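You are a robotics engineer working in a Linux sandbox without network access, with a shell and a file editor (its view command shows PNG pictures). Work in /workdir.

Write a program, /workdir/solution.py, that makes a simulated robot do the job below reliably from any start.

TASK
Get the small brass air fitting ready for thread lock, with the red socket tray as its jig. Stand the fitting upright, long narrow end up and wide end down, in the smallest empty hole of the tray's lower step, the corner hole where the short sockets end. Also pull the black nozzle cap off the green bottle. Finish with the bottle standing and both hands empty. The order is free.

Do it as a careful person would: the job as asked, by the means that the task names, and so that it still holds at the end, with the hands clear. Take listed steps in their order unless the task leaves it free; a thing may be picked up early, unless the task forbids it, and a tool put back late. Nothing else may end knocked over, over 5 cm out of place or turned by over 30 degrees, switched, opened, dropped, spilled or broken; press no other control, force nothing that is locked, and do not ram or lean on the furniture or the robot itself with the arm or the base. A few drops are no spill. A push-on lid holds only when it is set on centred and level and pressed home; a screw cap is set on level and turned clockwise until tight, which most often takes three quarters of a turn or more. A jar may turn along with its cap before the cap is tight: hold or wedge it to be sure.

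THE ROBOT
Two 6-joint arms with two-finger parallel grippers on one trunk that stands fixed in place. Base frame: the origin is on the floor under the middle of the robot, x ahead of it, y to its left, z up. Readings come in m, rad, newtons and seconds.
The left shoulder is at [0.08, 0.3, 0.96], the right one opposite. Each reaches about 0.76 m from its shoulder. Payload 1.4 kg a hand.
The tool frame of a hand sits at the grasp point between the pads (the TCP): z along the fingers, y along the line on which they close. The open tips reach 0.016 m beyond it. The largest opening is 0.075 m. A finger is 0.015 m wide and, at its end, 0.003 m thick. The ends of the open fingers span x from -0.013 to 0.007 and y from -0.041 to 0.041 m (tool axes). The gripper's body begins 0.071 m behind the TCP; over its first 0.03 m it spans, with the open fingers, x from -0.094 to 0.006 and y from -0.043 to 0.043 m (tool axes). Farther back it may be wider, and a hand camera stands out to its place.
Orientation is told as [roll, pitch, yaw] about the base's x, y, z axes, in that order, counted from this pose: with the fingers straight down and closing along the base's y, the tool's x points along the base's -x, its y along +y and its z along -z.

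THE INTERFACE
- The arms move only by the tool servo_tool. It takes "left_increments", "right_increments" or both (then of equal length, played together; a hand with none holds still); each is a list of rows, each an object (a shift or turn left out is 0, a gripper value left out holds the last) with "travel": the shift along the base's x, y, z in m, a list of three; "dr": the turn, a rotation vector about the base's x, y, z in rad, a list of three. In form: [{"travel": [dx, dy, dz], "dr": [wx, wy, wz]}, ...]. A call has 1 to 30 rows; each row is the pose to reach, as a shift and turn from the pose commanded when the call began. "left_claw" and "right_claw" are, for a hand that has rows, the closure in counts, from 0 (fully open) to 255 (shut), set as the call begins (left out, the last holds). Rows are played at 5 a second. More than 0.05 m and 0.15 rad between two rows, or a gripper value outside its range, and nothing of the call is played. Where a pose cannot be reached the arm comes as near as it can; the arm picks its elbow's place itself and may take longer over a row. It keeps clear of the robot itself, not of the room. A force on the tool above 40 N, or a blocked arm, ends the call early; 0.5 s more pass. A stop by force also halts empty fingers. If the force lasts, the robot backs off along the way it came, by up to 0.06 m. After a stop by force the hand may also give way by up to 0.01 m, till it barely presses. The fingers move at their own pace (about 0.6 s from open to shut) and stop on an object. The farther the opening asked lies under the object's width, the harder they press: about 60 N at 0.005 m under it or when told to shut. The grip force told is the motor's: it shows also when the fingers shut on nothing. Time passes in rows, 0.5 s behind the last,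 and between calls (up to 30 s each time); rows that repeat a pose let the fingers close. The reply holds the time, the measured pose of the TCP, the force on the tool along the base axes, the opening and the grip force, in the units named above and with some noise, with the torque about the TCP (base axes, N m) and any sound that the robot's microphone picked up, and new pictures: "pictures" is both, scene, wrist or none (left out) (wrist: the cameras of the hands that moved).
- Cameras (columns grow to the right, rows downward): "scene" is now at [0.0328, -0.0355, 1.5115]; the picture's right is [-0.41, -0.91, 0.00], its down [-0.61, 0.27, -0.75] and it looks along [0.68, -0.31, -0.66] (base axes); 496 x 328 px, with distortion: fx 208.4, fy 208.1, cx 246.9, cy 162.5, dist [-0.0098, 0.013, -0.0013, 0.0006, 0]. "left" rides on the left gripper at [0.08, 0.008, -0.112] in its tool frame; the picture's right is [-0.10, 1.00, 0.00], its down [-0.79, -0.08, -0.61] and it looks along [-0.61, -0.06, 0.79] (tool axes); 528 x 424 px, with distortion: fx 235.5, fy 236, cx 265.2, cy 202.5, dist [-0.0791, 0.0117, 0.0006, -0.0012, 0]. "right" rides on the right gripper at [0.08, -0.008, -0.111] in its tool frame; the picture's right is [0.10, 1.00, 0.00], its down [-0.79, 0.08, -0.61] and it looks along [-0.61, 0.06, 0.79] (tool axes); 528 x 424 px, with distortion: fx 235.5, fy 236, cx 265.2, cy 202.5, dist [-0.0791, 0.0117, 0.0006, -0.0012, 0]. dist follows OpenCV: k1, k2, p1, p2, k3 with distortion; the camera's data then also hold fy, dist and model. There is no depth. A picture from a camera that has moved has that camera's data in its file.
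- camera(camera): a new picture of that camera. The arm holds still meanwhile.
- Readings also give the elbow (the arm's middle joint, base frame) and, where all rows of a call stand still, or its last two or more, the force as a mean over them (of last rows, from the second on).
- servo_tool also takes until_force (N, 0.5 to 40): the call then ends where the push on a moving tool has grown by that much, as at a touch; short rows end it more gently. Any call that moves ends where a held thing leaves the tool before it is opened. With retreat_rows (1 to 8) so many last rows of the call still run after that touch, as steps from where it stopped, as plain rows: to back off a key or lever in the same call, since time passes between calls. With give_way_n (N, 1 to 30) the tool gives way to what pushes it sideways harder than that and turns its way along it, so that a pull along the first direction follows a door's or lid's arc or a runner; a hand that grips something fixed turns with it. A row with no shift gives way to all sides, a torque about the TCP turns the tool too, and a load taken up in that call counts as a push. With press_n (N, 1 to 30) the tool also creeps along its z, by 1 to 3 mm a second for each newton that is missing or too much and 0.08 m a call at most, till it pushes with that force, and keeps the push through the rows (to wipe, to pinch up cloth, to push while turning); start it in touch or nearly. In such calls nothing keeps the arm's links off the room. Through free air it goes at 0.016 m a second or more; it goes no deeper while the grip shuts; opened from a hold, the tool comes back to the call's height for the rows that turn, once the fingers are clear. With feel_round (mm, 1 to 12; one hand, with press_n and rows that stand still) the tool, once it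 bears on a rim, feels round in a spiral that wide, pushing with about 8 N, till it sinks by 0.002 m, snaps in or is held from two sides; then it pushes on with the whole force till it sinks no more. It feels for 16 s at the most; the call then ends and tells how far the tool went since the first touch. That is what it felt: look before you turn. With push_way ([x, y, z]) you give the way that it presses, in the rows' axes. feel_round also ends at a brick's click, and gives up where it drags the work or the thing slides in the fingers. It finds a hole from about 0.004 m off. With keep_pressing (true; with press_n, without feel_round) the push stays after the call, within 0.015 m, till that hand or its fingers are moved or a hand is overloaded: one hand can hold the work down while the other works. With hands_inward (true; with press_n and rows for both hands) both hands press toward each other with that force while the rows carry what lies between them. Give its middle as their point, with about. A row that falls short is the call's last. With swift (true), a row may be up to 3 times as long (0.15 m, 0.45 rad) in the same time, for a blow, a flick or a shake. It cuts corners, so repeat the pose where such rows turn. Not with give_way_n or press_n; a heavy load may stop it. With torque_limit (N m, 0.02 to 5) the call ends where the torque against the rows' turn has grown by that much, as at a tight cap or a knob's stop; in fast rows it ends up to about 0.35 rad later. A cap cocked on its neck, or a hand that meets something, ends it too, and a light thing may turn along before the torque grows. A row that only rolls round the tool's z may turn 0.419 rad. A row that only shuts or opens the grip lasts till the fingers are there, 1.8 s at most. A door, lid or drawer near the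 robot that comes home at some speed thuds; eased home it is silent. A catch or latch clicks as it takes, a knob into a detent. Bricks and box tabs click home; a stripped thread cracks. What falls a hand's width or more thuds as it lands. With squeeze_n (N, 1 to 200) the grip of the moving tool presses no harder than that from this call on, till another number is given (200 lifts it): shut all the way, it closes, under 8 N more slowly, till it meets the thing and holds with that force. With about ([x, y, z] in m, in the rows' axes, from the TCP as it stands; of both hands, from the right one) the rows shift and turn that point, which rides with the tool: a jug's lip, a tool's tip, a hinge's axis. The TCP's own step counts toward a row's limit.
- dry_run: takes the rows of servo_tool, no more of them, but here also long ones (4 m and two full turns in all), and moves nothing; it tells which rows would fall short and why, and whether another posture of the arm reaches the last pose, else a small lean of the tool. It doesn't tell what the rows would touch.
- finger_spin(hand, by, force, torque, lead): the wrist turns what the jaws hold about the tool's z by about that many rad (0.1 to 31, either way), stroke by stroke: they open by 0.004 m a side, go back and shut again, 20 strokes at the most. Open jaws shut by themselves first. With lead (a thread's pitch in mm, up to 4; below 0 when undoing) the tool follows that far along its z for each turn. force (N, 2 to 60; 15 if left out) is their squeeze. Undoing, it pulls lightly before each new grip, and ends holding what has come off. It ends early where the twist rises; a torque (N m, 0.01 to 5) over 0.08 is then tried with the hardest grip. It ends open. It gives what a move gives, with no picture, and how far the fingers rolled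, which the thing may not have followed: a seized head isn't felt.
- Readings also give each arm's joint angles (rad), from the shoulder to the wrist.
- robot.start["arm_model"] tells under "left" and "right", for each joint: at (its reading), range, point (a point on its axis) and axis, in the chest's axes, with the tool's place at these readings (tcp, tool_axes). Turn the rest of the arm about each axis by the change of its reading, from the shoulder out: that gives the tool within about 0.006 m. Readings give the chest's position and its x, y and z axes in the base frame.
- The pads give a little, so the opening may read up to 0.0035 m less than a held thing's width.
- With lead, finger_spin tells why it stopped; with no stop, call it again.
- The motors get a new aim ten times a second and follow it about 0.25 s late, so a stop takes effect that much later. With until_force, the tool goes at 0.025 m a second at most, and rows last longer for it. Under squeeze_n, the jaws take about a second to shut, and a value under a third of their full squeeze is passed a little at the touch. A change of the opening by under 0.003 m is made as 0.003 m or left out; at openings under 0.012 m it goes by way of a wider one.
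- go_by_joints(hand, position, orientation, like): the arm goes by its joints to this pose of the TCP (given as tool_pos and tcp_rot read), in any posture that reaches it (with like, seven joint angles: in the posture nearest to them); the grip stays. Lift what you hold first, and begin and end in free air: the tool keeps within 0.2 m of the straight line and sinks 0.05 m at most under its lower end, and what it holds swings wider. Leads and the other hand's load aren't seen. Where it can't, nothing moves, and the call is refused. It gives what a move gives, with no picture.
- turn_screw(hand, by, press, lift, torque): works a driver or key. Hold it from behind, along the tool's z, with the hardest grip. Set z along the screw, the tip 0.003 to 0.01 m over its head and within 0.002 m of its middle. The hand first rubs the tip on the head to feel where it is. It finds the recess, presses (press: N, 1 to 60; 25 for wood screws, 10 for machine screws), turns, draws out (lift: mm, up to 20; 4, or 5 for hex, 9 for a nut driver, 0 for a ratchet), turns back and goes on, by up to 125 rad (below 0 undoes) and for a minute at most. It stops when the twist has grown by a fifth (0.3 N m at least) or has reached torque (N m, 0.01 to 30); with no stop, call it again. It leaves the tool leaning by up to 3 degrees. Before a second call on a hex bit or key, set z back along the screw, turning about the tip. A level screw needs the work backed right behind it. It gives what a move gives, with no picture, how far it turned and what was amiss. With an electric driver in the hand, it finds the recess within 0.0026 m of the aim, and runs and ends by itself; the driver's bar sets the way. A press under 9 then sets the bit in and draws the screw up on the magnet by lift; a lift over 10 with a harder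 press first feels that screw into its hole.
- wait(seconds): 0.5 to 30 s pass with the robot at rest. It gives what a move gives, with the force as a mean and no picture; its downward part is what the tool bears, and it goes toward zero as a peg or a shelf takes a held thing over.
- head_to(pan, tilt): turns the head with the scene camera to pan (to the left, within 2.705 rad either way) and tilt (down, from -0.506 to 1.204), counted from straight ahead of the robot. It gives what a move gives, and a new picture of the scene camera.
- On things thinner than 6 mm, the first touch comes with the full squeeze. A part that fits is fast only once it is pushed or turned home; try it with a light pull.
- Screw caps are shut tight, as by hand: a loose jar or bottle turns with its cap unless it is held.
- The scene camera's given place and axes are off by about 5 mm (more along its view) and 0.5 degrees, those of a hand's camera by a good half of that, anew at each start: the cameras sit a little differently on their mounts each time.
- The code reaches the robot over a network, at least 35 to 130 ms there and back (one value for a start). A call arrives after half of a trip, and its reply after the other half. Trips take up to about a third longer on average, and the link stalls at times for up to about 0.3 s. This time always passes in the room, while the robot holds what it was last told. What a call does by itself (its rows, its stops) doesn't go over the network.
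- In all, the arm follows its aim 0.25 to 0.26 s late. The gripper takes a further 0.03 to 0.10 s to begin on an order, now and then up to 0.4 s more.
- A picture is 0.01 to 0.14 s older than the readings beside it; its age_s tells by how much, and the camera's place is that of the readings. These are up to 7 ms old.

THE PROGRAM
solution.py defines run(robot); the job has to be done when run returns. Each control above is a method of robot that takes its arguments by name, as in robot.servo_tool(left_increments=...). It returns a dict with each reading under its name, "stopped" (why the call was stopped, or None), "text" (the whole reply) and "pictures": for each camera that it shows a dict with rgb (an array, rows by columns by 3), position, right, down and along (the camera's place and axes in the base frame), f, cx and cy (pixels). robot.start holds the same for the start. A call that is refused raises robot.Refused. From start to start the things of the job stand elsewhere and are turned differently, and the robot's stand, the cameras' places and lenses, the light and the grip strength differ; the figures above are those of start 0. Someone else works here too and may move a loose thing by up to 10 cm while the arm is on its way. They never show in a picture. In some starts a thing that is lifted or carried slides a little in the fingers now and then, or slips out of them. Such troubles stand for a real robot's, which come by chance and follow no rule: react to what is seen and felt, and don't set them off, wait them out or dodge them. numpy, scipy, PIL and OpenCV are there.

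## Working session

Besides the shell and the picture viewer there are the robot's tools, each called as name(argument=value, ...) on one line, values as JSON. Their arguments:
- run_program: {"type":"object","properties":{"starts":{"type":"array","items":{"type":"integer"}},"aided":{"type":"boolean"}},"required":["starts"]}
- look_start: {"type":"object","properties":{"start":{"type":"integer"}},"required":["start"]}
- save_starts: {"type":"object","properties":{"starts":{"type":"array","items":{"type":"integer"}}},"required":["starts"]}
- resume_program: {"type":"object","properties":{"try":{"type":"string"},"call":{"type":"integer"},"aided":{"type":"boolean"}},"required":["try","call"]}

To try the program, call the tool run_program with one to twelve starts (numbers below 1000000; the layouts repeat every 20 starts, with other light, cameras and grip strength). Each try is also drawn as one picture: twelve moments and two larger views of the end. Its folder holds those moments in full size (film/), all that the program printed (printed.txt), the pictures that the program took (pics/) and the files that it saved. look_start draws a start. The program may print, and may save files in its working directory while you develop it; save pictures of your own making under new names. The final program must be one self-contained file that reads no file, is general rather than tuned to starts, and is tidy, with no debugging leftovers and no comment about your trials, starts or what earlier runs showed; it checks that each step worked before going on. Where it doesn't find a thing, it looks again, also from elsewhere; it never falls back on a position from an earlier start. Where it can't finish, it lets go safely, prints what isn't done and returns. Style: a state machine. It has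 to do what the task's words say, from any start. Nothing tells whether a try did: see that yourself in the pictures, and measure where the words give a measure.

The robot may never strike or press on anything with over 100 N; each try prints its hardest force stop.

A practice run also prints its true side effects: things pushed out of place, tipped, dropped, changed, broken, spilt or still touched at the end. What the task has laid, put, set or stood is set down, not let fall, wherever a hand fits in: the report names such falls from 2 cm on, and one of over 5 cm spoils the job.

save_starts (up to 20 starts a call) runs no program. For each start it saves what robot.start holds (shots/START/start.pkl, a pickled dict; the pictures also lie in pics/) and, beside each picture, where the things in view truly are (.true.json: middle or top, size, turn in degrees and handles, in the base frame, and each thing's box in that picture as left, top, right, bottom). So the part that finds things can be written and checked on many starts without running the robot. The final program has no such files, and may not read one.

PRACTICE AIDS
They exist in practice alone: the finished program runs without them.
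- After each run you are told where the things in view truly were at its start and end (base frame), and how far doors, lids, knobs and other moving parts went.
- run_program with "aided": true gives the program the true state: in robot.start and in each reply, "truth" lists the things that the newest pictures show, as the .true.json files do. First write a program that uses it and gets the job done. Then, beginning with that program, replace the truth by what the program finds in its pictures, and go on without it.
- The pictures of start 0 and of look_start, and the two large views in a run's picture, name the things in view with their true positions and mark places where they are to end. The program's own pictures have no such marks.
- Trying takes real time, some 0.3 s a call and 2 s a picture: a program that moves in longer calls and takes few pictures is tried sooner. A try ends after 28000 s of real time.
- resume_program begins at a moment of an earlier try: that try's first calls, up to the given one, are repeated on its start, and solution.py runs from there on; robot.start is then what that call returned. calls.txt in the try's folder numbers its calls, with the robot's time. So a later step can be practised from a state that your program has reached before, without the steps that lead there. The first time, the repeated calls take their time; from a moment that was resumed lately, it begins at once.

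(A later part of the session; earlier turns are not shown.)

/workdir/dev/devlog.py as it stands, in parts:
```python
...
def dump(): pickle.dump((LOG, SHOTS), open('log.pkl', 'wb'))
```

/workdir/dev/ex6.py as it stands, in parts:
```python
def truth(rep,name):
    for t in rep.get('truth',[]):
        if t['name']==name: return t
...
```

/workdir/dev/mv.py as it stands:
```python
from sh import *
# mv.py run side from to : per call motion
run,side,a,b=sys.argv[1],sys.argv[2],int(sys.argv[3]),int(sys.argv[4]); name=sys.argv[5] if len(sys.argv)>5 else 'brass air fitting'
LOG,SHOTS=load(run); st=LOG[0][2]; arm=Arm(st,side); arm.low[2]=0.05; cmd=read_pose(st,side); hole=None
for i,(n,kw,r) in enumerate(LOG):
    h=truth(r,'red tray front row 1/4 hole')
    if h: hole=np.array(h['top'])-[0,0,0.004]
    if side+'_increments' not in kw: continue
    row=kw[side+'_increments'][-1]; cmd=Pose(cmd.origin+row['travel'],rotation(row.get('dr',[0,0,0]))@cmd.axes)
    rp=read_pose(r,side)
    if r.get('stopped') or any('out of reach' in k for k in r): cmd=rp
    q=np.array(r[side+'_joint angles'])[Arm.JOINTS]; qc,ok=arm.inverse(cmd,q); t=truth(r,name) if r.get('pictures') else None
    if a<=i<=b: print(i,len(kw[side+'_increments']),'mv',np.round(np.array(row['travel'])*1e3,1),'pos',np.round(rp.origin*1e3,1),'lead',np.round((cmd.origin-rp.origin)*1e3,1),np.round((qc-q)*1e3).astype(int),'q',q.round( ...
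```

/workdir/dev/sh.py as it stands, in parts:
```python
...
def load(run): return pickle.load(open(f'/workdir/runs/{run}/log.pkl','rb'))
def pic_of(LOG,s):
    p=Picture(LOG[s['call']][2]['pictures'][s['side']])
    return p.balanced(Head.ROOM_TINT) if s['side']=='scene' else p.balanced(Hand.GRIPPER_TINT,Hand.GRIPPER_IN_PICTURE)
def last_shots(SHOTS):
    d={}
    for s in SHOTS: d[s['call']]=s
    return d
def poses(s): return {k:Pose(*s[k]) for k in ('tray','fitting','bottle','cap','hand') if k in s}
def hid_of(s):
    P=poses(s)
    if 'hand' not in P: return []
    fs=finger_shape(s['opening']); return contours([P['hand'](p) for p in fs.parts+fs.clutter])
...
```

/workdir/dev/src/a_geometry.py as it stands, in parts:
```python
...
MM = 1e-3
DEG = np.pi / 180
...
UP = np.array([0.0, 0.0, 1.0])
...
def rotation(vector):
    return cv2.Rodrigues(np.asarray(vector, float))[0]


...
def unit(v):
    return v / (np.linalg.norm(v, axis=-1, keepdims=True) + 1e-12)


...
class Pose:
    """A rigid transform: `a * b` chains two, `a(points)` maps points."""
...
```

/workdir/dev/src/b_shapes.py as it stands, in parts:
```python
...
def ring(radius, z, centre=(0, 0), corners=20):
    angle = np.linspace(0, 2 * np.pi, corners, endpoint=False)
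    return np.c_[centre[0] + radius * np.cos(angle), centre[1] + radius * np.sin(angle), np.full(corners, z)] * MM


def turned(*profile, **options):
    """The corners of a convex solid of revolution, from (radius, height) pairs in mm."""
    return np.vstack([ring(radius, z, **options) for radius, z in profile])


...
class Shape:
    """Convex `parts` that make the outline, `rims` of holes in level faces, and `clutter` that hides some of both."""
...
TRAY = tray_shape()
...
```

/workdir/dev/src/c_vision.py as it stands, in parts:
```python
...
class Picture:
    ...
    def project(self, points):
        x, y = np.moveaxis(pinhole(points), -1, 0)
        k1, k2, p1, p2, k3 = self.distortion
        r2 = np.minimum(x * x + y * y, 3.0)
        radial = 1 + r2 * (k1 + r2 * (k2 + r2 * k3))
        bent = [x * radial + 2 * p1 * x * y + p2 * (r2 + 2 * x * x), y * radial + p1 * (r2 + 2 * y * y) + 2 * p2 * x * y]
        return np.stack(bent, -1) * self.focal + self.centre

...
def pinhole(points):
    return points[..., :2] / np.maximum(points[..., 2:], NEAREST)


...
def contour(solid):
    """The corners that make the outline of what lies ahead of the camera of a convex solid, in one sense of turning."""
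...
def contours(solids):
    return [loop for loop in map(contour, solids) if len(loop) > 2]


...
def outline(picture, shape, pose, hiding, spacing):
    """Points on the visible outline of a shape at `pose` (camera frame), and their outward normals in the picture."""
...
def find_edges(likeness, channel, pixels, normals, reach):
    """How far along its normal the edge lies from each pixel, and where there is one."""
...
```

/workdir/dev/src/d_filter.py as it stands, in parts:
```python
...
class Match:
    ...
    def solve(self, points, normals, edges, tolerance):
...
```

```bash
cd /workdir/dev; grep "r fitting" ../runs/011_start0/trace.txt | cut -c1-150 | head -14;  grep "r fitting" ../runs/011_start13/trace.txt | cut -c1-150 | head -14
```

```text
  10 r fitting ok n52 s1.00 u0.9 b-0.2 est [ -70.8 -159.2   13.5] err [-0.8 -0.2  0.5] tilt 0.0/0
  12 r fitting ok n72 s1.00 u0.6 b-0.1 est [ -70.7 -158.7   13.5] err [-0.7  0.3  0.5] tilt 0.0/0
  14 r fitting ok n85 s1.00 u0.6 b-0.0 est [ -70.5 -159.    13.5] err [-0.5 -0.   0.5] tilt 0.0/0
  17 r fitting ok n89 s0.99 u0.5 b-0.1 est [ -70.5 -159.1   13.5] err [-0.5 -0.1  0.5] tilt 0.0/0
  19 r fitting ok n56 s0.97 u1.1 b-0.0 est [ -70.5 -159.4   13.4] err [ 0.5 -0.4 -0.6] tilt 1.5/1 inhand [ 0.3  0.  10.6] w 8.4
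  21 r fitting ok n55 s0.95 u0.6 b-0.0 est [ -74.1 -159.6   28.6] err [-0.1 -0.6 -0.4] tilt 2.1/1 inhand [ 0.2  0.2 10.8] w 8.4
  23 r fitting ok n48 s0.83 u0.6 b0.1 est [-34.4  -4.1  44.3] err [ 0.6 -0.1 -0.7] tilt 0.3/2 inhand [ 0.4  0.3 10.5] w 8.4
  25 r fitting ok n54 s0.93 u1.5 b0.2 est [-1.2  3.4 43.7] err [ 1.8  0.4 -1.3] tilt 0.6/2 inhand [ 0.6  0.1 10.5] w 8.4
  34 r fitting ok n45 s0.78 u0.6 b0.2 est [-0.5  0.6 32.5] err [ 1.5  0.6 -1.5] tilt 0.3/2 inhand [ 0.7  0.2 10.6] w 8.4
  37 r fitting ok n48 s0.83 u0.6 b0.2 est [ 0.1 -0.1 32.4] err [ 1.1 -0.1 -1.6] tilt 0.6/2 inhand [ 0.8  0.2 10.6] w 8.4
  47 r fitting ok n28 s1.00 u0.4 b-0.0 est [-0.8  0.5 17.4] err [1.2 0.5 0.4] tilt 0.1/0
  10 r fitting ok n43 s0.90 u1.4 b0.1 est [-125.6  -97.7   13.5] err [-1.6  0.3  0.5] tilt 0.0/0
  12 r fitting ok n77 s0.97 u0.8 b0.1 est [-125.5  -98.1   13.5] err [-1.5 -0.1  0.5] tilt 0.0/0
  14 r fitting ok n79 s0.92 u0.9 b0.0 est [-125.4  -97.7   13.5] err [-1.4  0.3  0.5] tilt 0.0/0
  23 r fitting ok n74 s0.84 u1.4 b0.1 est [-125.4  -97.6   13.5] err [-1.4  0.4  0.5] tilt 0.0/0
  25 r fitting ok n44 s0.73 u0.6 b-0.1 est [-125.3  -96.7   13.4] err [-1.3  1.3 -0.6] tilt 0.6/0 inhand [ 0.1 -0.1 11.3] w 9.0
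  27 r fitting ok n47 s0.77 u0.8 b-0.1 est [-127.1  -96.6   25.6] err [-2.1  1.4  0.6] tilt 2.2/1 inhand [ 0.1  0.  11.4] w 9.0
  29 r fitting NO n29 s0.48 u0.8 b-0.4 est [-34.3  -5.6  43.6] err [-1.3  0.4 -0.4] tilt 0.3/1 inhand [ 0.4 -0.  10.8] w 9.0
  29 r fitting ok n31 s0.51 u0.8 b-0.2 est [-33.6  -5.6  43.1] err [-0.6  0.4 -0.9] tilt 3.0/1 inhand [ 0.7 -0.1 11.4] w 9.0
  31 r fitting NO n41 s0.68 u1.3 b-0.2 est [-0.5  1.8 43.9] err [ 0.5 -0.2 -2.1] tilt 0.6/2 inhand [ 0.8 -0.2 11.3] w 9.0
  31 r fitting ok n39 s0.67 u1.0 b-0.3 est [ 0.1  1.9 44.8] err [ 1.1 -0.1 -1.2] tilt 5.3/2 inhand [-0.9 -0.1 11.6] w 9.0
  40 r fitting NO n28 s0.48 u1.0 b-0.2 est [ 2.1 -1.3 30.8] err [ 0.1  0.7 -0.2] tilt 5.3/2 inhand [-0.8 -0.1 11.6] w 9.0
  40 r fitting ok n34 s0.56 u0.9 b-0.3 est [ 1.7 -1.1 30.4] err [-0.3  0.9 -0.6] tilt 9.3/2 inhand [-0.6  0.1 12.2] w 9.0
  49 r fitting NO n38 s0.61 u0.5 b-0.3 est [ 1.8  0.7 29.7] err [ 0.8  0.7 -1.3] tilt 7.5/3 inhand [-0.6  0.1 12.2] w 9.0
  49 r fitting ok n37 s0.61 u0.5 b-0.3 est [ 2.7  0.8 29.6] err [ 1.7  0.8 -1.4] tilt 4.6/3 inhand [-0.9  0.2 12.6] w 9.0
```

```bash
cd /workdir/dev; python3 sh.py fitting 60 55 4.5 3 ft 011_start5:24,28,36 011_start0:25,34 011_start13:40
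```

```text
(no output)
```

View /workdir/pics/m.png

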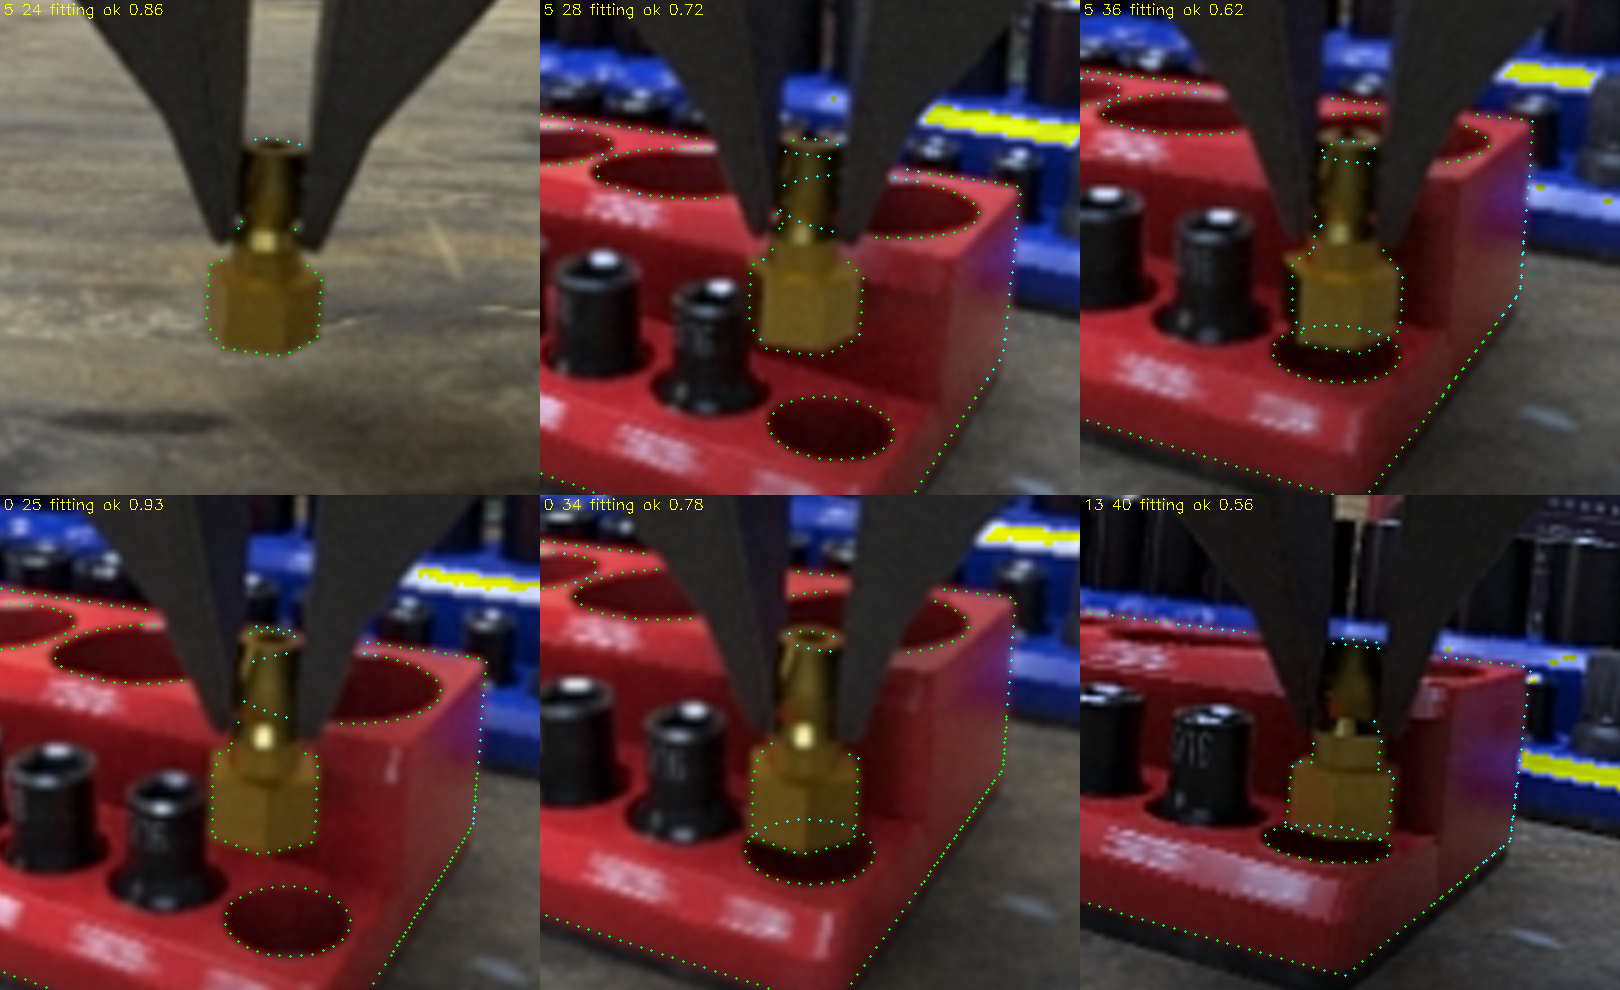

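```bash
cd /workdir/dev; cat > ba2.py <<'E'
from sh import *
def undist(pic,px):
    K=np.array([[pic.focal[0],0,pic.centre[0]],[0,pic.focal[1],pic.centre[1]],[0,0,1]])
    return cv2.undistortPointsIter(px[:,None].astype(float),K,np.array(pic.distortion),None,None,(3,30,1e-9))[:,0] if len(px) else np.zeros((0,2))
def sd(loops,pin):
    d=[]
    for c in loops:
        c=pinhole(c); a=unit(np.roll(c,-1,0)-c); o=pin[:,None]-c
        d.append((o[...,0]*a[:,1]-o[...,1]*a[:,0]).max(1))
    return np.array(d)
names='yn yf x1 z0 z1 x2 z2 xb  fx1 fz1 fx2 fz2 fxb  ux uz1 ux2 uz2  fux fuz1 fux2 fuz2'.split()
T0=[-11.4,344.4,-16.9,3.9,10.1,-12.5,15,61.9, -15.9,17,-11.6,21.9,66.8, 15,33,17.3,37.8, 37.8,25.8,40.2,30.6]
H0=[(0,0,9.07,15.0),(5.5,215.3,13.9,19.3),(7.9,249.0,16.5,20.0),(8.8,285.9,17.3,20.7),(11.7,324.8,18.0,21.5),(37.5,8.7,18.0,37.4),(38.3,47.1,17.2,36.7),(39.4,84.2,16.0,35.9),(41.9,118.1,13.7,35.2)]
F0=[7.95,9,4.8,13.7,3.4,15.9,4.8,18.3,5.15,21.8,4.6,24.4,3.8,27.1]
Z0=np.r_[T0,np.ravel(H0),F0]; nT=len(T0); nH=36
SZ=np.r_[np.full(nT,3.),np.full(nH,3.),np.full(len(F0),.7)]; SZ[nT:nT+2]=.05
def tray(z):
    yn,yf,x1,z0,z1,x2,z2,xb,fx1,fz1,fx2,fz2,fxb,ux,uz1,ux2,uz2,fux,fuz1,fux2,fuz2=z[:nT]
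    pr=lambda n,f:np.array([(x,yn,zz) for x,zz in n]+[(x,yf,zz) for x,zz in f])*MM
    lo=pr([(x1,z0),(x1,z1),(x2,z2),(xb,z2),(xb,z0)],[(fx1,z0),(fx1,fz1),(fx2,fz2),(fxb,fz2),(fxb,z0)])
    up=pr([(ux,z0),(ux,uz1),(ux2,uz2),(xb,uz2),(xb,z0)],[(fux,z0),(fux,fuz1),(fux2,fuz2),(fxb,fuz2),(fxb,z0)])
    return Shape([lo,up],[ring(r,zz,(x,y),28) for x,y,r,zz in z[nT:nT+nH].reshape(-1,4)],TRAY.clutter)
def fit(z):
    z=z[nT+nH:]
    return Shape([turned((z[0],0),(z[0],z[1]),corners=6),turned((z[2],8),(z[2],z[3]),(z[4],z[5]+.2)),turned((z[4],z[5]-.2),(z[6],z[7]),(z[8],z[9]),(z[10],z[11]),(z[12],z[13]))])
D=[]; runs=sys.argv[1:]
for ri,run in enumerate(runs):
    LOG,SHOTS=load(run); held=0
    for c,s in last_shots(SHOTS).items():
        rep=LOG[c][2]; f=truth(rep,'brass air fitting'); h=truth(LOG[0][2],'red tray front row 1/4 hole') or truth(rep,'red tray front row 1/4 hole')
        if s['side']!='right' or s['name']!='fitting' or not f or not h or s['shapes']['fitting']: continue
        if s['opening']<0.012:
            held+=1
            if held>6 or held==1: continue
        P=poses(s); Ry=rotation(15*DEG*UP); cen=Ry@(np.array(f['centre'])-np.array(h['top'])+[0,0,.004])
        standing=s['opening']>0.012
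        if standing and (f['tilt']>0 or cen[2]>0.015): continue
        if standing: cen[2]=0.0135
        ax=rotation((f['yaw']+15)*DEG*UP)
        D.append(dict(ri=ri,pic=pic_of(LOG,s),hid=hid_of(s),cam=P['tray'],cen=cen,ax=ax,standing=standing,x=np.zeros(12),tag=f'{run[-7:]} {c}',tilt=f['tilt']))
print(len(D))
def pp(d,x):
    T=d['cam']*Pose(x[:3]*MM,rotation(x[3:6]*DEG*.3)); a=rotation(x[9:12]*DEG)@d['ax']
    return T,T*Pose(d['cen']+x[6:9]*MM-a@[0,0,.0135],a)
z=Z0.copy(); B=np.zeros(2*len(runs))
for reach in (4,3,2,2,2):
    sh=(tray(z),fit(z)); var=[(tray(z+e*.02),fit(z+e*.02)) for e in np.eye(len(z))]
    n=len(z)+len(B); A=np.diag(np.r_[1/SZ**2,np.full(len(B),1/.25**2)]); b=-A@np.r_[z-Z0,B]; keep=[]; mad=[[],[]]; tot=np.zeros(2)
    for d in D:
        pic=d['pic']; T,F=pp(d,d['x']); E=[]
        for k,(p,look,hid,sp) in enumerate(((T,red_look,d['hid']+contours(map(F,sh[1].parts)),4),(F,brass_look,d['hid'],1.5))):
            Pn,N=outline(pic,sh[k],p,hid,sp); px=pic.project(Pn)
            off,ok=find_edges(*look(pic.rgb),px,N,reach); E.append(undist(pic,(px+N*off[:,None])[ok])); tot[k]+=len(Pn)
            if k==0:
                pin=pinhole(Pn[ok]); ds=[abs(sd(contours(map(T,sh[0].parts)),pin).min(0))]+[abs(sd([contour(T(r))],pin)[0]) if len(contour(T(r)))>2 else np.ones(len(pin)) for r in sh[0].rims]; lab=np.argmin(ds,0)
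        def rt(s,T):
            r=np.zeros(len(E[0]))
            for l in set(lab): r[lab==l]=sd(contours(map(T,s.parts)),E[0][lab==0]).min(0) if l==0 else -sd([contour(T(s.rims[l-1]))],E[0][lab==l])[0]
            return r*pic.focal[0]
        rf=lambda s,F:sd(contours(map(F,s.parts)),E[1]).min(0)*pic.focal[0]
        def res(x): T,F=pp(d,x); return np.r_[rt(sh[0],T),rf(sh[1],F)]
        r0=res(d['x']); m=len(E[0]); Jx=np.array([(res(d['x']+e*.02)-r0)/.02 for e in np.eye(12)]).T
        Jz=np.zeros((len(r0),n))
        for j,(a,f) in enumerate(var):
            if j<nT or (j<nT+nH and (j-nT)//4+1 in lab): Jz[:m,j]=(rt(a,T)-r0[:m])/.02
            elif j>=nT+nH: Jz[m:,j]=(rf(f,F)-r0[m:])/.02
        Jz[:m,len(z)+2*d['ri']]=-1; Jz[m:,len(z)+2*d['ri']+1]=-1; r=r0+Jz[:,len(z):]@B
        w=1/(1+(r/(reach/4))**2)/.7**2; mad[0]+=list(abs(r[:m])); mad[1]+=list(abs(r[m:]))
        sx=np.r_[np.full(6,10.),.5,.5,.05 if d['standing'] else .35,*( [.05,.05] if d['standing'] else [d['tilt']*.7+.5]*2),2]
        Hx=Jx.T@(Jx*w[:,None])+np.diag(sx**-2); gx=-Jx.T@(w*r)-d['x']/sx**2; C=Jx.T@(Jz*w[:,None]); Hi=np.linalg.inv(Hx)
        A+=Jz.T@(Jz*w[:,None])-C.T@Hi@C; b+=-Jz.T@(w*r)-C.T@Hi@gx; keep.append((Hi,gx,C))
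    st=np.linalg.solve(A,b); z=z+st[:len(z)]; B=B+st[len(z):]
    for d,(Hi,gx,C) in zip(D,keep): d['x']=d['x']+Hi@(gx-C@st)
    print(reach,[ (np.median(m).round(3),(np.sum(np.array(m)<.8)/t).round(2)) for m,t in zip(mad,tot)],flush=True)
sg=np.sqrt(np.diag(np.linalg.inv(A)))
for i,nm in enumerate(names): print(nm,Z0[i],z[i].round(1),sg[i].round(2),end=' | ')
print(); print(z[nT:nT+nH].reshape(-1,4).round(1).tolist()); print(z[nT+nH:].round(2),sg[nT+nH:len(z)].round(2)); print(B.reshape(-1,2).T.round(2))
for st in (1,0):
    X=np.array([d['x'] for d in D if d['standing']==st]); print(X.mean(0).round(2),X.std(0).round(2))
pickle.dump((z,[{k:v for k,v in d.items() if k not in('pic','hid')} for d in D]),open('ba2.pkl','wb'))
E
time python3 ba2.py 010_start10 $(cd ../runs; ls -d 011*)
```

```text
123
4 [(np.float64(0.396), np.float64(0.72)), (np.float64(0.651), np.float64(0.5))]
3 [(np.float64(0.147), np.float64(0.81)), (np.float64(0.242), np.float64(0.74))]
2 [(np.float64(0.133), np.float64(0.82)), (np.float64(0.208), np.float64(0.79))]
2 [(np.float64(0.128), np.float64(0.81)), (np.float64(0.2), np.float64(0.79))]
2 [(np.float64(0.126), np.float64(0.82)), (np.float64(0.196), np.float64(0.79))]
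yn -11.4 -11.7 0.08 | yf 344.4 347.1 1.01 | x1 -16.9 -17.2 0.14 | z0 3.9 4.8 0.09 | z1 10.1 10.1 3.0 | x2 -12.5 -12.5 3.0 | z2 15.0 15.0 3.0 | xb 61.9 61.3 0.22 | fx1 -15.9 -16.3 0.4 | fz1 17.0 17.5 0.47 | fx2 -11.6 -12.6 0.6 | fz2 21.9 22.3 0.14 | fxb 66.8 70.3 0.78 | ux 15.0 15.0 3.0 | uz1 33.0 33.0 3.0 | ux2 17.3 18.6 2.45 | uz2 37.8 39.3 0.11 | fux 37.8 37.6 0.5 | fuz1 25.8 27.9 0.65 | fux2 40.2 41.4 0.77 | fuz2 30.6 31.6 0.19 | 
[[-0.0, -0.0, 9.1, 15.7], [3.6, 215.5, 13.3, 20.1], [7.7, 251.3, 16.8, 20.3], [8.0, 287.4, 17.2, 21.5], [11.7, 324.8, 18.0, 21.5], [37.3, 8.2, 17.5, 38.5], [39.4, 48.5, 16.7, 37.1], [40.3, 85.7, 15.8, 36.3], [42.5, 119.3, 13.6, 36.0]]
[ 7.87  8.87  4.83 13.61  3.28 16.18  4.95 18.6   5.09 21.87  4.56 24.68  3.72 26.86] [0.04 0.06 0.04 0.14 0.07 0.1  0.07 0.15 0.06 0.32 0.12 0.38 0.07 0.08]
[[ 0.27  0.27  0.3   0.26  0.15  0.34  0.3   0.35  0.3   0.22  0.24  0.35  0.28]
 [-0.01  0.09  0.02 -0.04 -0.04 -0.05  0.02 -0.12 -0.08 -0.26 -0.08 -0.07 -0.06]]
[-0.28 -0.34 -0.63 -0.4   0.74 -0.62  0.03  0.    0.    0.    0.   -0.05] [1.2  0.69 0.59 0.45 1.2  0.79 0.11 0.13 0.   0.   0.   0.42]
[-0.15  0.18 -0.78  0.05  1.27 -0.31  0.01  0.02 -0.02  0.43 -0.03  0.34] [0.77 0.5  0.31 0.48 0.69 1.19 0.18 0.19 0.19 1.25 1.04 0.69]
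real	0m19.319s
user	0m35.789s
sys	0m1.638s
```

```bash
cd /workdir/dev; grep -h "bottle" ../runs/011_start2/trace.txt | cut -c1-150 | head -12;  grep -h "bottle" ../runs/011_start13/trace.txt | cut -c1-150 | head -20; grep -h "bottle" ../runs/011_start5/trace.txt | cut -c1-150 | tail -8
```

```text
  8 s bottle ok n14 s0.64 u0.1 b-0.1 est [-135.7  194.9   75. ] err [-14.7  -1.1  -0. ] tilt 0.0/0 dyaw 29
  89 s bottle ok n14 s0.64 u0.5 b-0.1 est [-130.9  192.3   75. ] err [-9.9 -3.7 -0. ] tilt 0.0/0 dyaw 7
  91 r bottle ok n46 s0.51 u1.3 b-0.2 est [-117.3  197.    75. ] err [ 3.7  1.  -0. ] tilt 0.0/0 dyaw 13
  93 l bottle NO n41 s0.39 u3.2 b-0.0 est [-117.7  196.8   75. ] err [ 3.3  0.8 -0. ] tilt 0.0/0 dyaw 13
  97 s bottle ok n14 s0.61 u0.8 b-0.3 est [-122.9  193.7   75. ] err [-1.9 -2.3 -0. ] tilt 0.0/0 dyaw 1
  99 r bottle ok n51 s0.54 u1.2 b-0.0 est [-118.3  196.1   75. ] err [ 2.7  0.1 -0. ] tilt 0.0/0 dyaw 16
  101 l bottle NO n41 s0.41 u2.3 b-0.1 est [-118.3  196.    75. ] err [ 2.7  0.  -0. ] tilt 0.0/0 dyaw 16
  105 s bottle ok n16 s0.70 u0.7 b-0.3 est [-124.2  193.2   75. ] err [-3.2 -2.8 -0. ] tilt 0.0/0 dyaw 3
  107 r bottle ok n48 s0.52 u2.4 b-0.2 est [-116.9  197.3   75. ] err [ 4.1  1.3 -0. ] tilt 0.0/0 dyaw 12
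  109 l bottle NO n42 s0.42 u3.3 b-0.0 est [-117.   197.2   75. ] err [ 4.   1.2 -0. ] tilt 0.0/0 dyaw 12
  115 s bottle NO n12 s0.57 u0.5 b-0.3 est [-133.7  194.9   75. ] err [-12.7  -1.1  -0. ] tilt 0.0/0 dyaw -1
  117 s bottle NO n12 s0.50 u1.5 b-0.2 est [-133.5  191.    75. ] err [-12.5  -5.   -0. ] tilt 0.0/0 dyaw -31
  8 s bottle ok n26 s1.00 u1.7 b0.0 est [-141.4  289.6   75. ] err [-1.4  1.6 -0. ] tilt 0.0/0 dyaw -0
  81 s bottle ok n26 s1.00 u0.8 b0.0 est [-140.9  287.4   75. ] err [-0.9 -0.6 -0. ] tilt 0.0/0 dyaw 1
  83 r bottle ok n80 s0.85 u1.0 b0.1 est [-137.3  287.5   75. ] err [ 2.7 -0.5 -0. ] tilt 0.0/0 dyaw -2
  85 l bottle ok n65 s0.67 u1.3 b0.0 est [-138.   286.5   75. ] err [ 2.  -1.5 -0. ] tilt 0.0/0 dyaw -2
  87 l bottle ok n80 s0.81 u1.2 b0.2 est [-138.9  285.5   75. ] err [ 1.1 -2.5 -0. ] tilt 0.0/0 dyaw -1
  90 r bottle ok n134 s0.94 u2.0 b0.1 est [-138.7  286.1   75. ] err [ 1.3 -1.9 -0. ] tilt 0.0/0 dyaw -1
  92 r bottle ok n152 s0.93 u1.0 b0.2 est [-138.8  286.2   75. ] err [ 1.2 -1.8 -0. ] tilt 0.0/0 dyaw -1
  97 r bottle ok n170 s0.89 u1.0 b0.5 est [-138.8  286.2   75. ] err [ 1.2 -1.8 -0. ] tilt 0.0/0 dyaw -1
  99 r bottle ok n173 s0.90 u1.0 b0.6 est [-138.8  286.2   75. ] err [ 1.2 -1.8  0. ] tilt 0.0/0 dyaw -1
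  101 r bottle ok n152 s0.93 u0.8 b0.5 est [-139.7  286.6   75. ] err [ 1.3 -1.4 -0. ] tilt 0.5/0 dyaw -1
  103 l bottle ok n45 s0.73 u1.4 b-0.7 est [-139.5  286.5   75. ] err [ 1.5 -1.5 -0. ] tilt 0.6/0 dyaw -2
  105 l bottle ok n47 s0.81 u1.2 b-0.7 est [-139.2  286.5   75. ] err [ 1.8 -1.5 -0. ] tilt 0.7/0 dyaw -3
  110 l bottle ok n46 s0.92 u1.3 b-0.7 est [-139.   286.4   75. ] err [ 2.  -1.6 -0. ] tilt 0.7/0 dyaw -3
  142 s bottle ok n20 s1.00 u2.9 b-0.4 est [-142.9  287.3   75. ] err [-1.9 -1.7 -0. ] tilt 0.0/0 dyaw -6
  139 r bottle ok n133 s0.83 u1.1 b-0.1 est [-178.5  258.7   75. ] err [-1.5 -4.3 -0. ] tilt 0.0/0 dyaw -0
  149 r bottle ok n102 s0.51 u4.8 b-0.8 est [-178.7  259.2   75. ] err [ -1.7 -10.8  -0. ] tilt 0.0/0 dyaw -13
  158 r bottle ok n100 s0.50 u4.8 b-0.8 est [-178.7  259.3   75. ] err [ -1.7 -10.7  -0. ] tilt 0.0/0 dyaw -13
  160 r bottle ok n141 s0.77 u2.7 b-0.1 est [-179.7  263.2   75. ] err [-0.7 -7.8 -0. ] tilt 0.4/0 dyaw 1
  162 l bottle ok n55 s0.81 u1.4 b0.1 est [-179.   263.7   75. ] err [-0.  -7.3 -0. ] tilt 0.3/0 dyaw 2
  164 l bottle ok n51 s0.78 u0.9 b0.2 est [-178.7  264.1   75. ] err [ 0.3 -6.9 -0. ] tilt 0.2/0 dyaw 2
  173 l bottle ok n56 s0.82 u1.8 b0.2 est [-178.5  264.5   75. ] err [ 0.5 -6.5 -0. ] tilt 0.2/0 dyaw 2
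  222 s bottle ok n20 s0.91 u0.9 b-0.1 est [-182.1  275.3   75. ] err [-2.1 -1.7 -0. ] tilt 0.0/0 dyaw -0
```

```bash
cd /workdir/dev; python3 sh.py bottle 75 95 2.6 4 b 011_start2:91,93,97 011_start5:130,132,137,139,149; python3 mv.py 011_start5 right 139 152 "thread lock bottle"
```

```text
139 1 mv [0. 0. 0.] pos [432.5  36.  977.7] lead [17.1  5.1  5.7] [-21  50 -28 -96 -34  42] q [ 0.56  0.27  1.97 -0.21  0.94 -0.25] F [-3.4, -2.8, 0.5] w 0.075 (array([-177.,  263.,   75.]), 0)
140 6 mv [13.3 44.3 -4.4] pos [446.5  80.2 974.7] lead [16.4  5.2  4.2] [-22  50 -32 -84 -41  38] q  F [-4.5, -4.4, -0.2] w 0.075 
141 1 mv [ 1.5 -0.3 -0. ] pos [451.3  82.5 977.4] lead [13.1  2.6  1.5] [-24  45 -15 -88 -44  37] q  F [-3.0, -1.8, 0.5] w 0.075 
142 1 mv [ 3.2  0.6 -1. ] pos [454.2  82.8 978. ] lead [13.3  2.8 -0.1] [-23  47 -17 -88 -38  33] q  F [4.0, 1.8, 2.0] w 0.075 
143 1 mv [ 2.5  0.7 -1.9] pos [456.5  82.7 977.2] lead [13.5  3.7 -1.2] [-19  50 -22 -77 -32  31] q  F [-1.9, -1.7, 1.6] w 0.075 
144 1 mv [ 1.7  1.  -0.7] pos [457.2  83.  973.3] lead [14.5  4.4  2. ] [-19  50 -34 -66 -35  30] q  F [-5.6, -4.1, -0.3] w 0.075 
145 1 mv [0.4 0.2 2.6] pos [457.   83.5 975.4] lead [15.1  4.   2.5] [-25  52 -39 -61 -48  31] q  F [-3.2, -1.3, -0.5] w 0.075 
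146 1 mv [0.4 0.1 0. ] pos [457.9  83.6 977. ] lead [14.6  4.1  0.9] [-24  52 -33 -71 -45  33] q  F [-5.5, -3.5, 0.1] w 0.075 
147 1 mv [-0.7 -0.  -1.6] pos [457.   84.5 975.8] lead [14.8  3.1  0.5] [-26  51 -29 -75 -46  32] q  F [-1.6, -2.2, 1.0] w 0.075 
148 1 mv [ 0.4 -0.8  0. ] pos [457.6  83.8 976.1] lead [14.6  3.   0.3] [-26  51 -28 -74 -45  31] q  F [-1.5, -0.1, 3.2] w 0.075 
149 1 mv [0. 0. 0.] pos [457.1  84.4 976.4] lead [15.1  2.4 -0. ] [-26  51 -28 -74 -43  31] q  F [-2.6, -1.3, -0.1] w 0.075 (array([-177.,  270.,   75.]), 0)
150 1 mv [-0.4  2.   1. ] pos [457.1  84.9 976. ] lead [14.7  3.9  1.4] [-24  50 -30 -75 -37  40] q  F [-3.2, -2.8, -0.3] w 0.075 
151 1 mv [-0.5  0.8  0.8] pos [456.8  85.1 976.2] lead [14.5  4.6  2. ] [-22  49 -30 -77 -36  36] q  F [-2.1, -1.7, -0.8] w 0.075 
152 1 mv [-0.1  0.4  0.3] pos [456.9  85.8 977. ] lead [14.4  4.2  1.4] [-20  49 -29 -75 -37  33] q [ 0.64  0.41  1.83 -0.31  1.07 -0.18] F [-0.4, -0.6, 1.9] w 0.075 
```

View /workdir/pics/m.png

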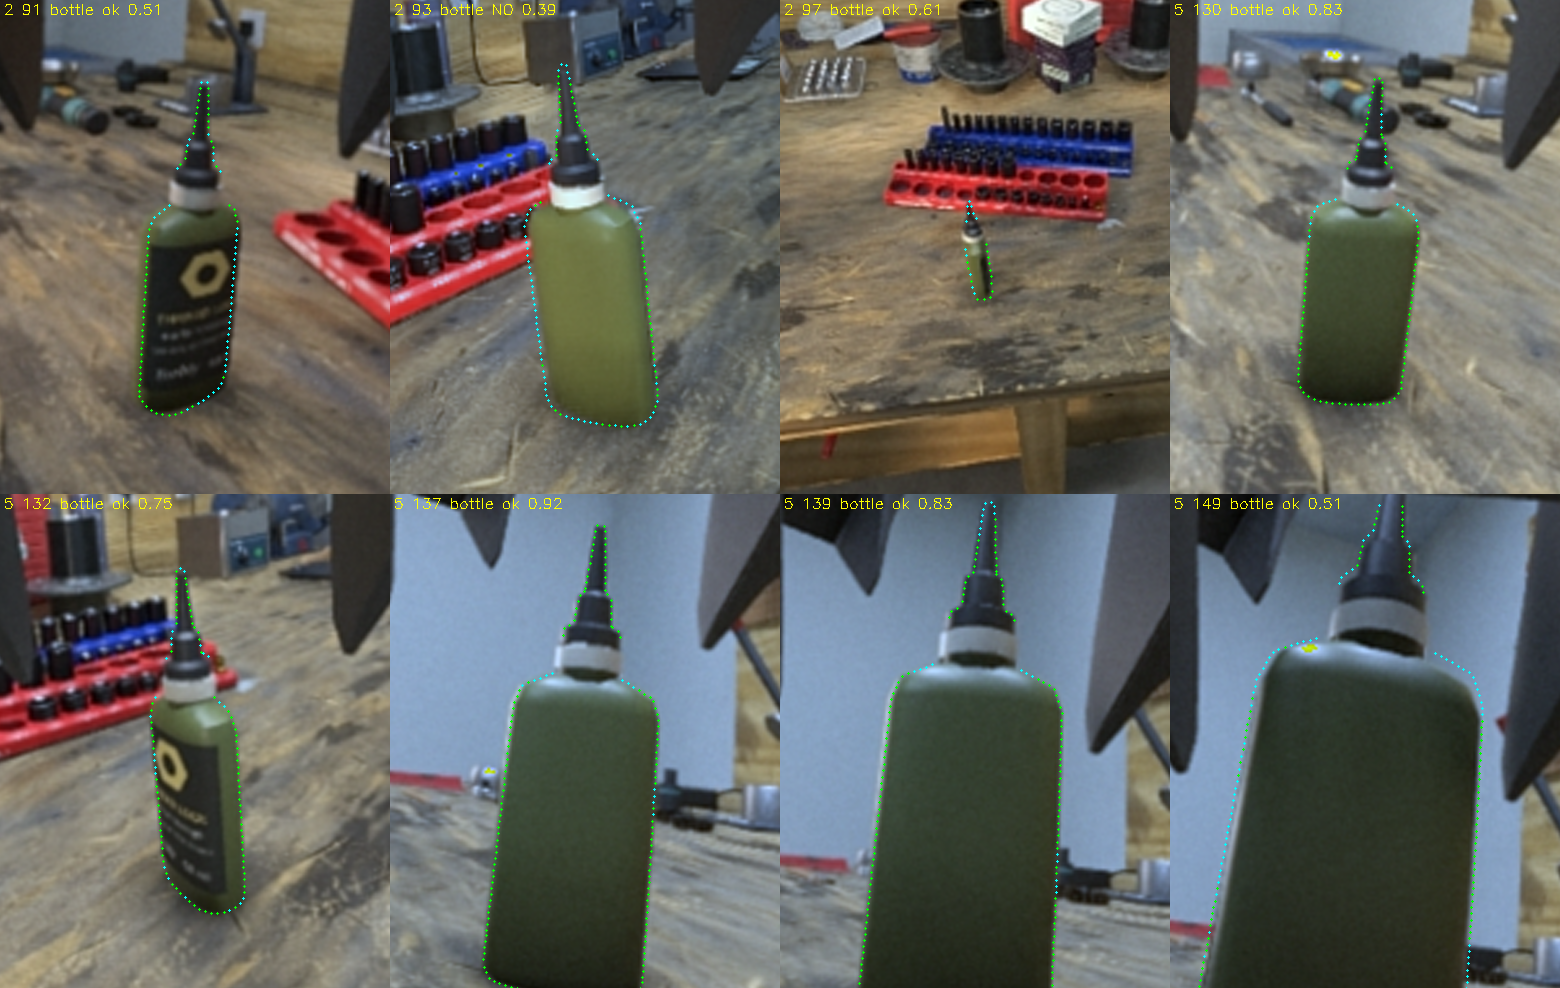

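```bash
cd /workdir/dev; python3 mv.py 011_start5 right 68 78 | cut -c1-170; python3 - <<'E'
import pickle
L,S=pickle.load(open('/workdir/runs/011_start5/log.pkl','rb'))
print(L[72][2]['text']); print(L[72][1]['right_increments'][::4])
import glob
for f in sorted(glob.glob('/workdir/runs/011*/trace.txt')):
    for l in open(f):
        if '!!' in l and 'pop' not in l: print(f[-22:-10],l.strip()[:200])
E
```

```text
68 1 mv [-0.7  0.4 -0. ] pos [ 626.3 -177.4  942. ] lead [-0.  -0.6 -8.2] [ 0 17 -3  2  5  0] q [0.22 0.9  0.75 0.87 1.64 0.13] F [7.0, 1.8, 5.2] w 0.009 
69 1 mv [-0.4  0.3  0.3] pos [ 626.3 -177.   942. ] lead [-0.4 -0.7 -7.9] [ 1 17 -5  4  5  0] q  F [5.6, 0.7, 4.1] w 0.009 
70 1 mv [-0.3 -0.3  0.2] pos [ 626.4 -177.6  941.7] lead [-0.8 -0.4 -7.5] [ 0 16 -6  7  5  0] q  F [-9.4, -2.8, -0.9] w 0.009 
71 1 mv [-0.3  0.6 -0.1] pos [ 626.5 -177.1  941.9] lead [-1.2 -0.4 -7.8] [ 1 12  0  3  4 -1] q  F [-7.0, -1.3, -0.9] w 0.009 
72 27 mv [-103.2  -23.4  -89.8] pos [ 628.1 -177.9  940.9] lead [0. 0. 0.] [ 0  3 -8  4 -1  1] q [0.22 1.1  0.34 1.14 1.65 0.14] F [3.7, 0.9, 1.0] w 0.0087 
73 4 mv [-33.3  -1.9  18.6] pos [ 579.2 -185.7  934.5] lead [15.6  5.9 25. ] [  2  -1 -76 -13  -1   4] q  F [-4.1, -1.2, -4.3] w 0.0087 
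74 1 mv [0. 0. 0.] pos [ 580.2 -185.4  937.4] lead [14.6  5.6 22.1] [  2  -1 -67 -15  -1   4] q  F [-1.9, -1.5, -2.8] w 0.0087 (array([-54., -10.,  22.]), 12)
75 6 mv [32.6  4.1 -3.7] pos [ 613.  -180.5  945. ] lead [14.4  4.8 10.8] [  4   2 -18 -54   7  -2] q  F [3.8, 1.3, 1.8] w 0.0087 
76 1 mv [0. 0. 0.] pos [ 613.  -180.5  945.1] lead [14.4  4.8 10.7] [  4   2 -18 -54   7  -2] q  F [5.2, 0.8, 1.3] w 0.0087 (array([-19.,  -5.,  31.]), 3)
77 1 mv [ 3.3  0.6 -1.6] pos [ 616.2 -179.7  944.6] lead [14.5  4.6  9.6] [  5   0  -8 -62   7  -8] q  F [6.5, 2.0, 2.7] w 0.0087 
78 1 mv [ 3.1  0.8 -0.3] pos [ 618.3 -178.6  942.7] lead [15.5  4.3 11.2] [  3   1 -12 -63   5 -10] q [0.24 0.86 0.81 0.86 1.7  0.12] F [-10.2, -2.8, -3.9] w 0.0087 
t: 84.6
left_tool_pos: [0.3101, 0.5104, 1.0919]
left_tcp_rot: [0.0, -0.67, 0.607]
left_wrist_force: [0.5, 0.9, 0.6]
left_torque: [0.02, 0.04, 0.02]
left_opening: 0.075
left_gripper_force: 0.0
left_joint angles: [-0.724, -0.166, 0.0, 1.623, 1.019, 1.499, -0.091]
left_elbow: [0.042, 0.2839, 1.22]
right_tool_pos: [0.6281, -0.1779, 0.9409]
right_tcp_rot: [0.012, -0.558, 0.056]
right_wrist_force: [3.7, 0.9, 1.0]
right_torque: [0.03, -0.03, 0.0]
right_opening: 0.0087
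right_gripper_force: 49.4
right_joint angles: [0.223, 1.105, 0.0, 0.344, 1.14, 1.648, 0.141]
right_elbow: [0.3089, -0.2431, 1.079]
right joints allow a turn about the tool's z of: [1.92, -2.269]
chest position: [-0.0, 0.0, 0.96]
chest axes: [[1.0, 0.0, 0.0], [0.0, 1.0, 0.0], [0.0, 0.0, 1.0]]
head pan, tilt: [-0.152, 0.848]
stops so far: 1
stopped in row 27 (right hand): the arm was blocked; the commanded pose is now the measured one
[{'travel': [-0.00407573744366585, -0.0009248177227833554, -0.003427939607251962], 'dr': [-0.00518397633306582, 0.023212466021007246, -0.00017228892530931977]}, {'travel': [-0.020378687218329472, -0.004624088613916749, -0.01713969803625992], 'dr': [-0.025919881665329096, 0.11606233010503607, -0.0008614446265465988]}, {'travel': [-0.03668163699299298, -0.00832335950505017, -0.03085145646526788], 'dr': [-0.046655786997592354, 0.20891219418906493, -0.0015506003277838906]}, {'travel': [-0.052984586767656494, -0.012022630396183565, -0.04456321489427584], 'dr': [-0.0673916923298556, 0.30176205827309377, -0.002239756029021171]}, {'travel': [-0.06928753654232, -0.01572190128731696, -0.058274973323283796], 'dr': [-0.0881275976621189, 0.3946119223571226, -0.002928911730258465]}, {'travel': [-0.08559048631698363, -0.01942117217845038, -0.07198673175229175], 'dr': [-0.10886350299438215, 0.4874617864411514, -0.0036180674314957206]}, {'travel': [-0.10189343609164714, -0.023120443069583774, -0.08569849018129971], 'dr': [-0.1295994083266454, 0.5803116505251801, -0.004307223132733031]}]
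s/011_start1 !! 124 stopped in row 1 (right hand): the arm was blocked; the commanded pose is now the measured one []
/011_start12 !! 88 stopped in row 7 (right hand): the force on the tool passed its limit at 40 N (the readings are from after the stop); the commanded pose is now the measured one []
s/011_start5 !! 72 stopped in row 27 (right hand): the arm was blocked; the commanded pose is now the measured one []
s/011_start5 !! 195 stopped in row 1 (right hand): the arm was blocked; the commanded pose is now the measured one []
s/011_start6 !! 268 heard thud
s/011_start7 !! 122 stopped in row 1 (right hand): the arm was blocked; the commanded pose is now the measured one []
```

```bash
cd /workdir/dev; python3 mv.py 011_start1 right 120 127 | cut -c1-170;  python3 mv.py 011_start7 right 119 124 | cut -c1-170; grep -B3 -A3 "!! 124" ../runs/011_start1/trace.txt | cut -c1-150; cat mv.py
```

```text
120 1 mv [ -3.6  -4.5 -14.7] pos [444.3 227.7 980.2] lead [-13.5 -19.8 -78.8] [ -4  64  39 124  12 -11] q [ 0.81  0.79  1.25 -0.16  0.99 -0.21] F [-6.2, -5.0, 6.6] w 0.02
122 1 mv [ -4.   -4.8 -14.5] pos [445.1 227.5 979.4] lead [-18.2 -24.4 -92.4] [ -3  71  59 136  17  -9] q  F [-4.9, -6.5, 7.7] w 0.0281 
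124 1 mv [ -4.3  -5.1 -14.1] pos [445.1 228.4 983.4] lead [0. 0. 0.] [-1  0  2 -1 -2  1] q [ 0.81  0.79  1.25 -0.18  0.98 -0.21] F [0.0, 0.8, 1.2] w 0.0281 
126 1 mv [ -2.2  -2.9 -15.8] pos [446.1 227.8 982.8] lead [ -3.2  -2.3 -15.2] [ 1 12  8 21  1  3] q  F [-2.2, -1.5, 3.0] w 0.0281 
120 1 mv [ -3.7  -3.4 -12.7] pos [519.3 155.8 981.5] lead [-19.  -19.6 -92.4] [  2  78  58 143  50 -13] q  F [4.2, 2.0, 11.2] w 0.0279 
122 1 mv [ -4.   -3.6 -12.5] pos [519.1 157.4 987. ] lead [0. 0. 0.] [-2  2 -4  4 -1 -1] q [ 0.6   0.89  1.04  0.01  0.7  -0.3 ] F [1.6, -0.3, -0.1] w 0.0279 
124 1 mv [ -1.8  -2.  -13.8] pos [518.6 157.5 984.9] lead [ -1.3  -2.1 -11.7] [-2 12  3 17 -1 -1] q [ 0.6   0.89  1.04  0.02  0.7  -0.3 ] F [-3.3, -3.0, 2.3] w 0.0279 
  110 l bottle ok n52 s0.70 u1.2 b-0.5 est [-189.8  304.9   75. ] err [ 0.2 -2.1 -0. ] tilt 0.9/0 dyaw 0
PULL_CAP call 112 t 146.3 cpu 7
   !! 120 heard pop
   !! 124 stopped in row 1 (right hand): the arm was blocked; the commanded pose is now the measured one []
  130 l tray ok n158 s0.81 u2.6 b0.3
  131 r tray NO n0 s0.00 u0.0 b0.0
SET_CAP_DOWN call 132 t 165.3 cpu 7
from sh import *
# mv.py run side from to : per call motion
run,side,a,b=sys.argv[1],sys.argv[2],int(sys.argv[3]),int(sys.argv[4]); name=sys.argv[5] if len(sys.argv)>5 else 'brass air fitting'
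LOG,SHOTS=load(run); st=LOG[0][2]; arm=Arm(st,side); arm.low[2]=0.05; cmd=read_pose(st,side); hole=None
for i,(n,kw,r) in enumerate(LOG):
    h=truth(r,'red tray front row 1/4 hole')
    if h: hole=np.array(h['top'])-[0,0,0.004]
    if side+'_increments' not in kw: continue
    row=kw[side+'_increments'][-1]; cmd=Pose(cmd.origin+row['travel'],rotation(row.get('dr',[0,0,0]))@cmd.axes)
    rp=read_pose(r,side)
    if r.get('stopped') or any('out of reach' in k for k in r): cmd=rp
    q=np.array(r[side+'_joint angles'])[Arm.JOINTS]; qc,ok=arm.inverse(cmd,q); t=truth(r,name) if r.get('pictures') else None
    if a<=i<=b: print(i,len(kw[side+'_increments']),'mv',np.round(np.array(row['travel'])*1e3,1),'pos',np.round(rp.origin*1e3,1),'lead',np.round((cmd.origin-rp.origin)*1e3,1),np.round((qc-q)*1e3).astype(int),'q',q.round(2) if i in(a,b) or r.get('stopped') else '','F',r[side+'_wrist_force'],'w',r[side+'_opening'],(np.round((np.array(t['centre'])-hole)*1e3),t['tilt']) if t else '')
```

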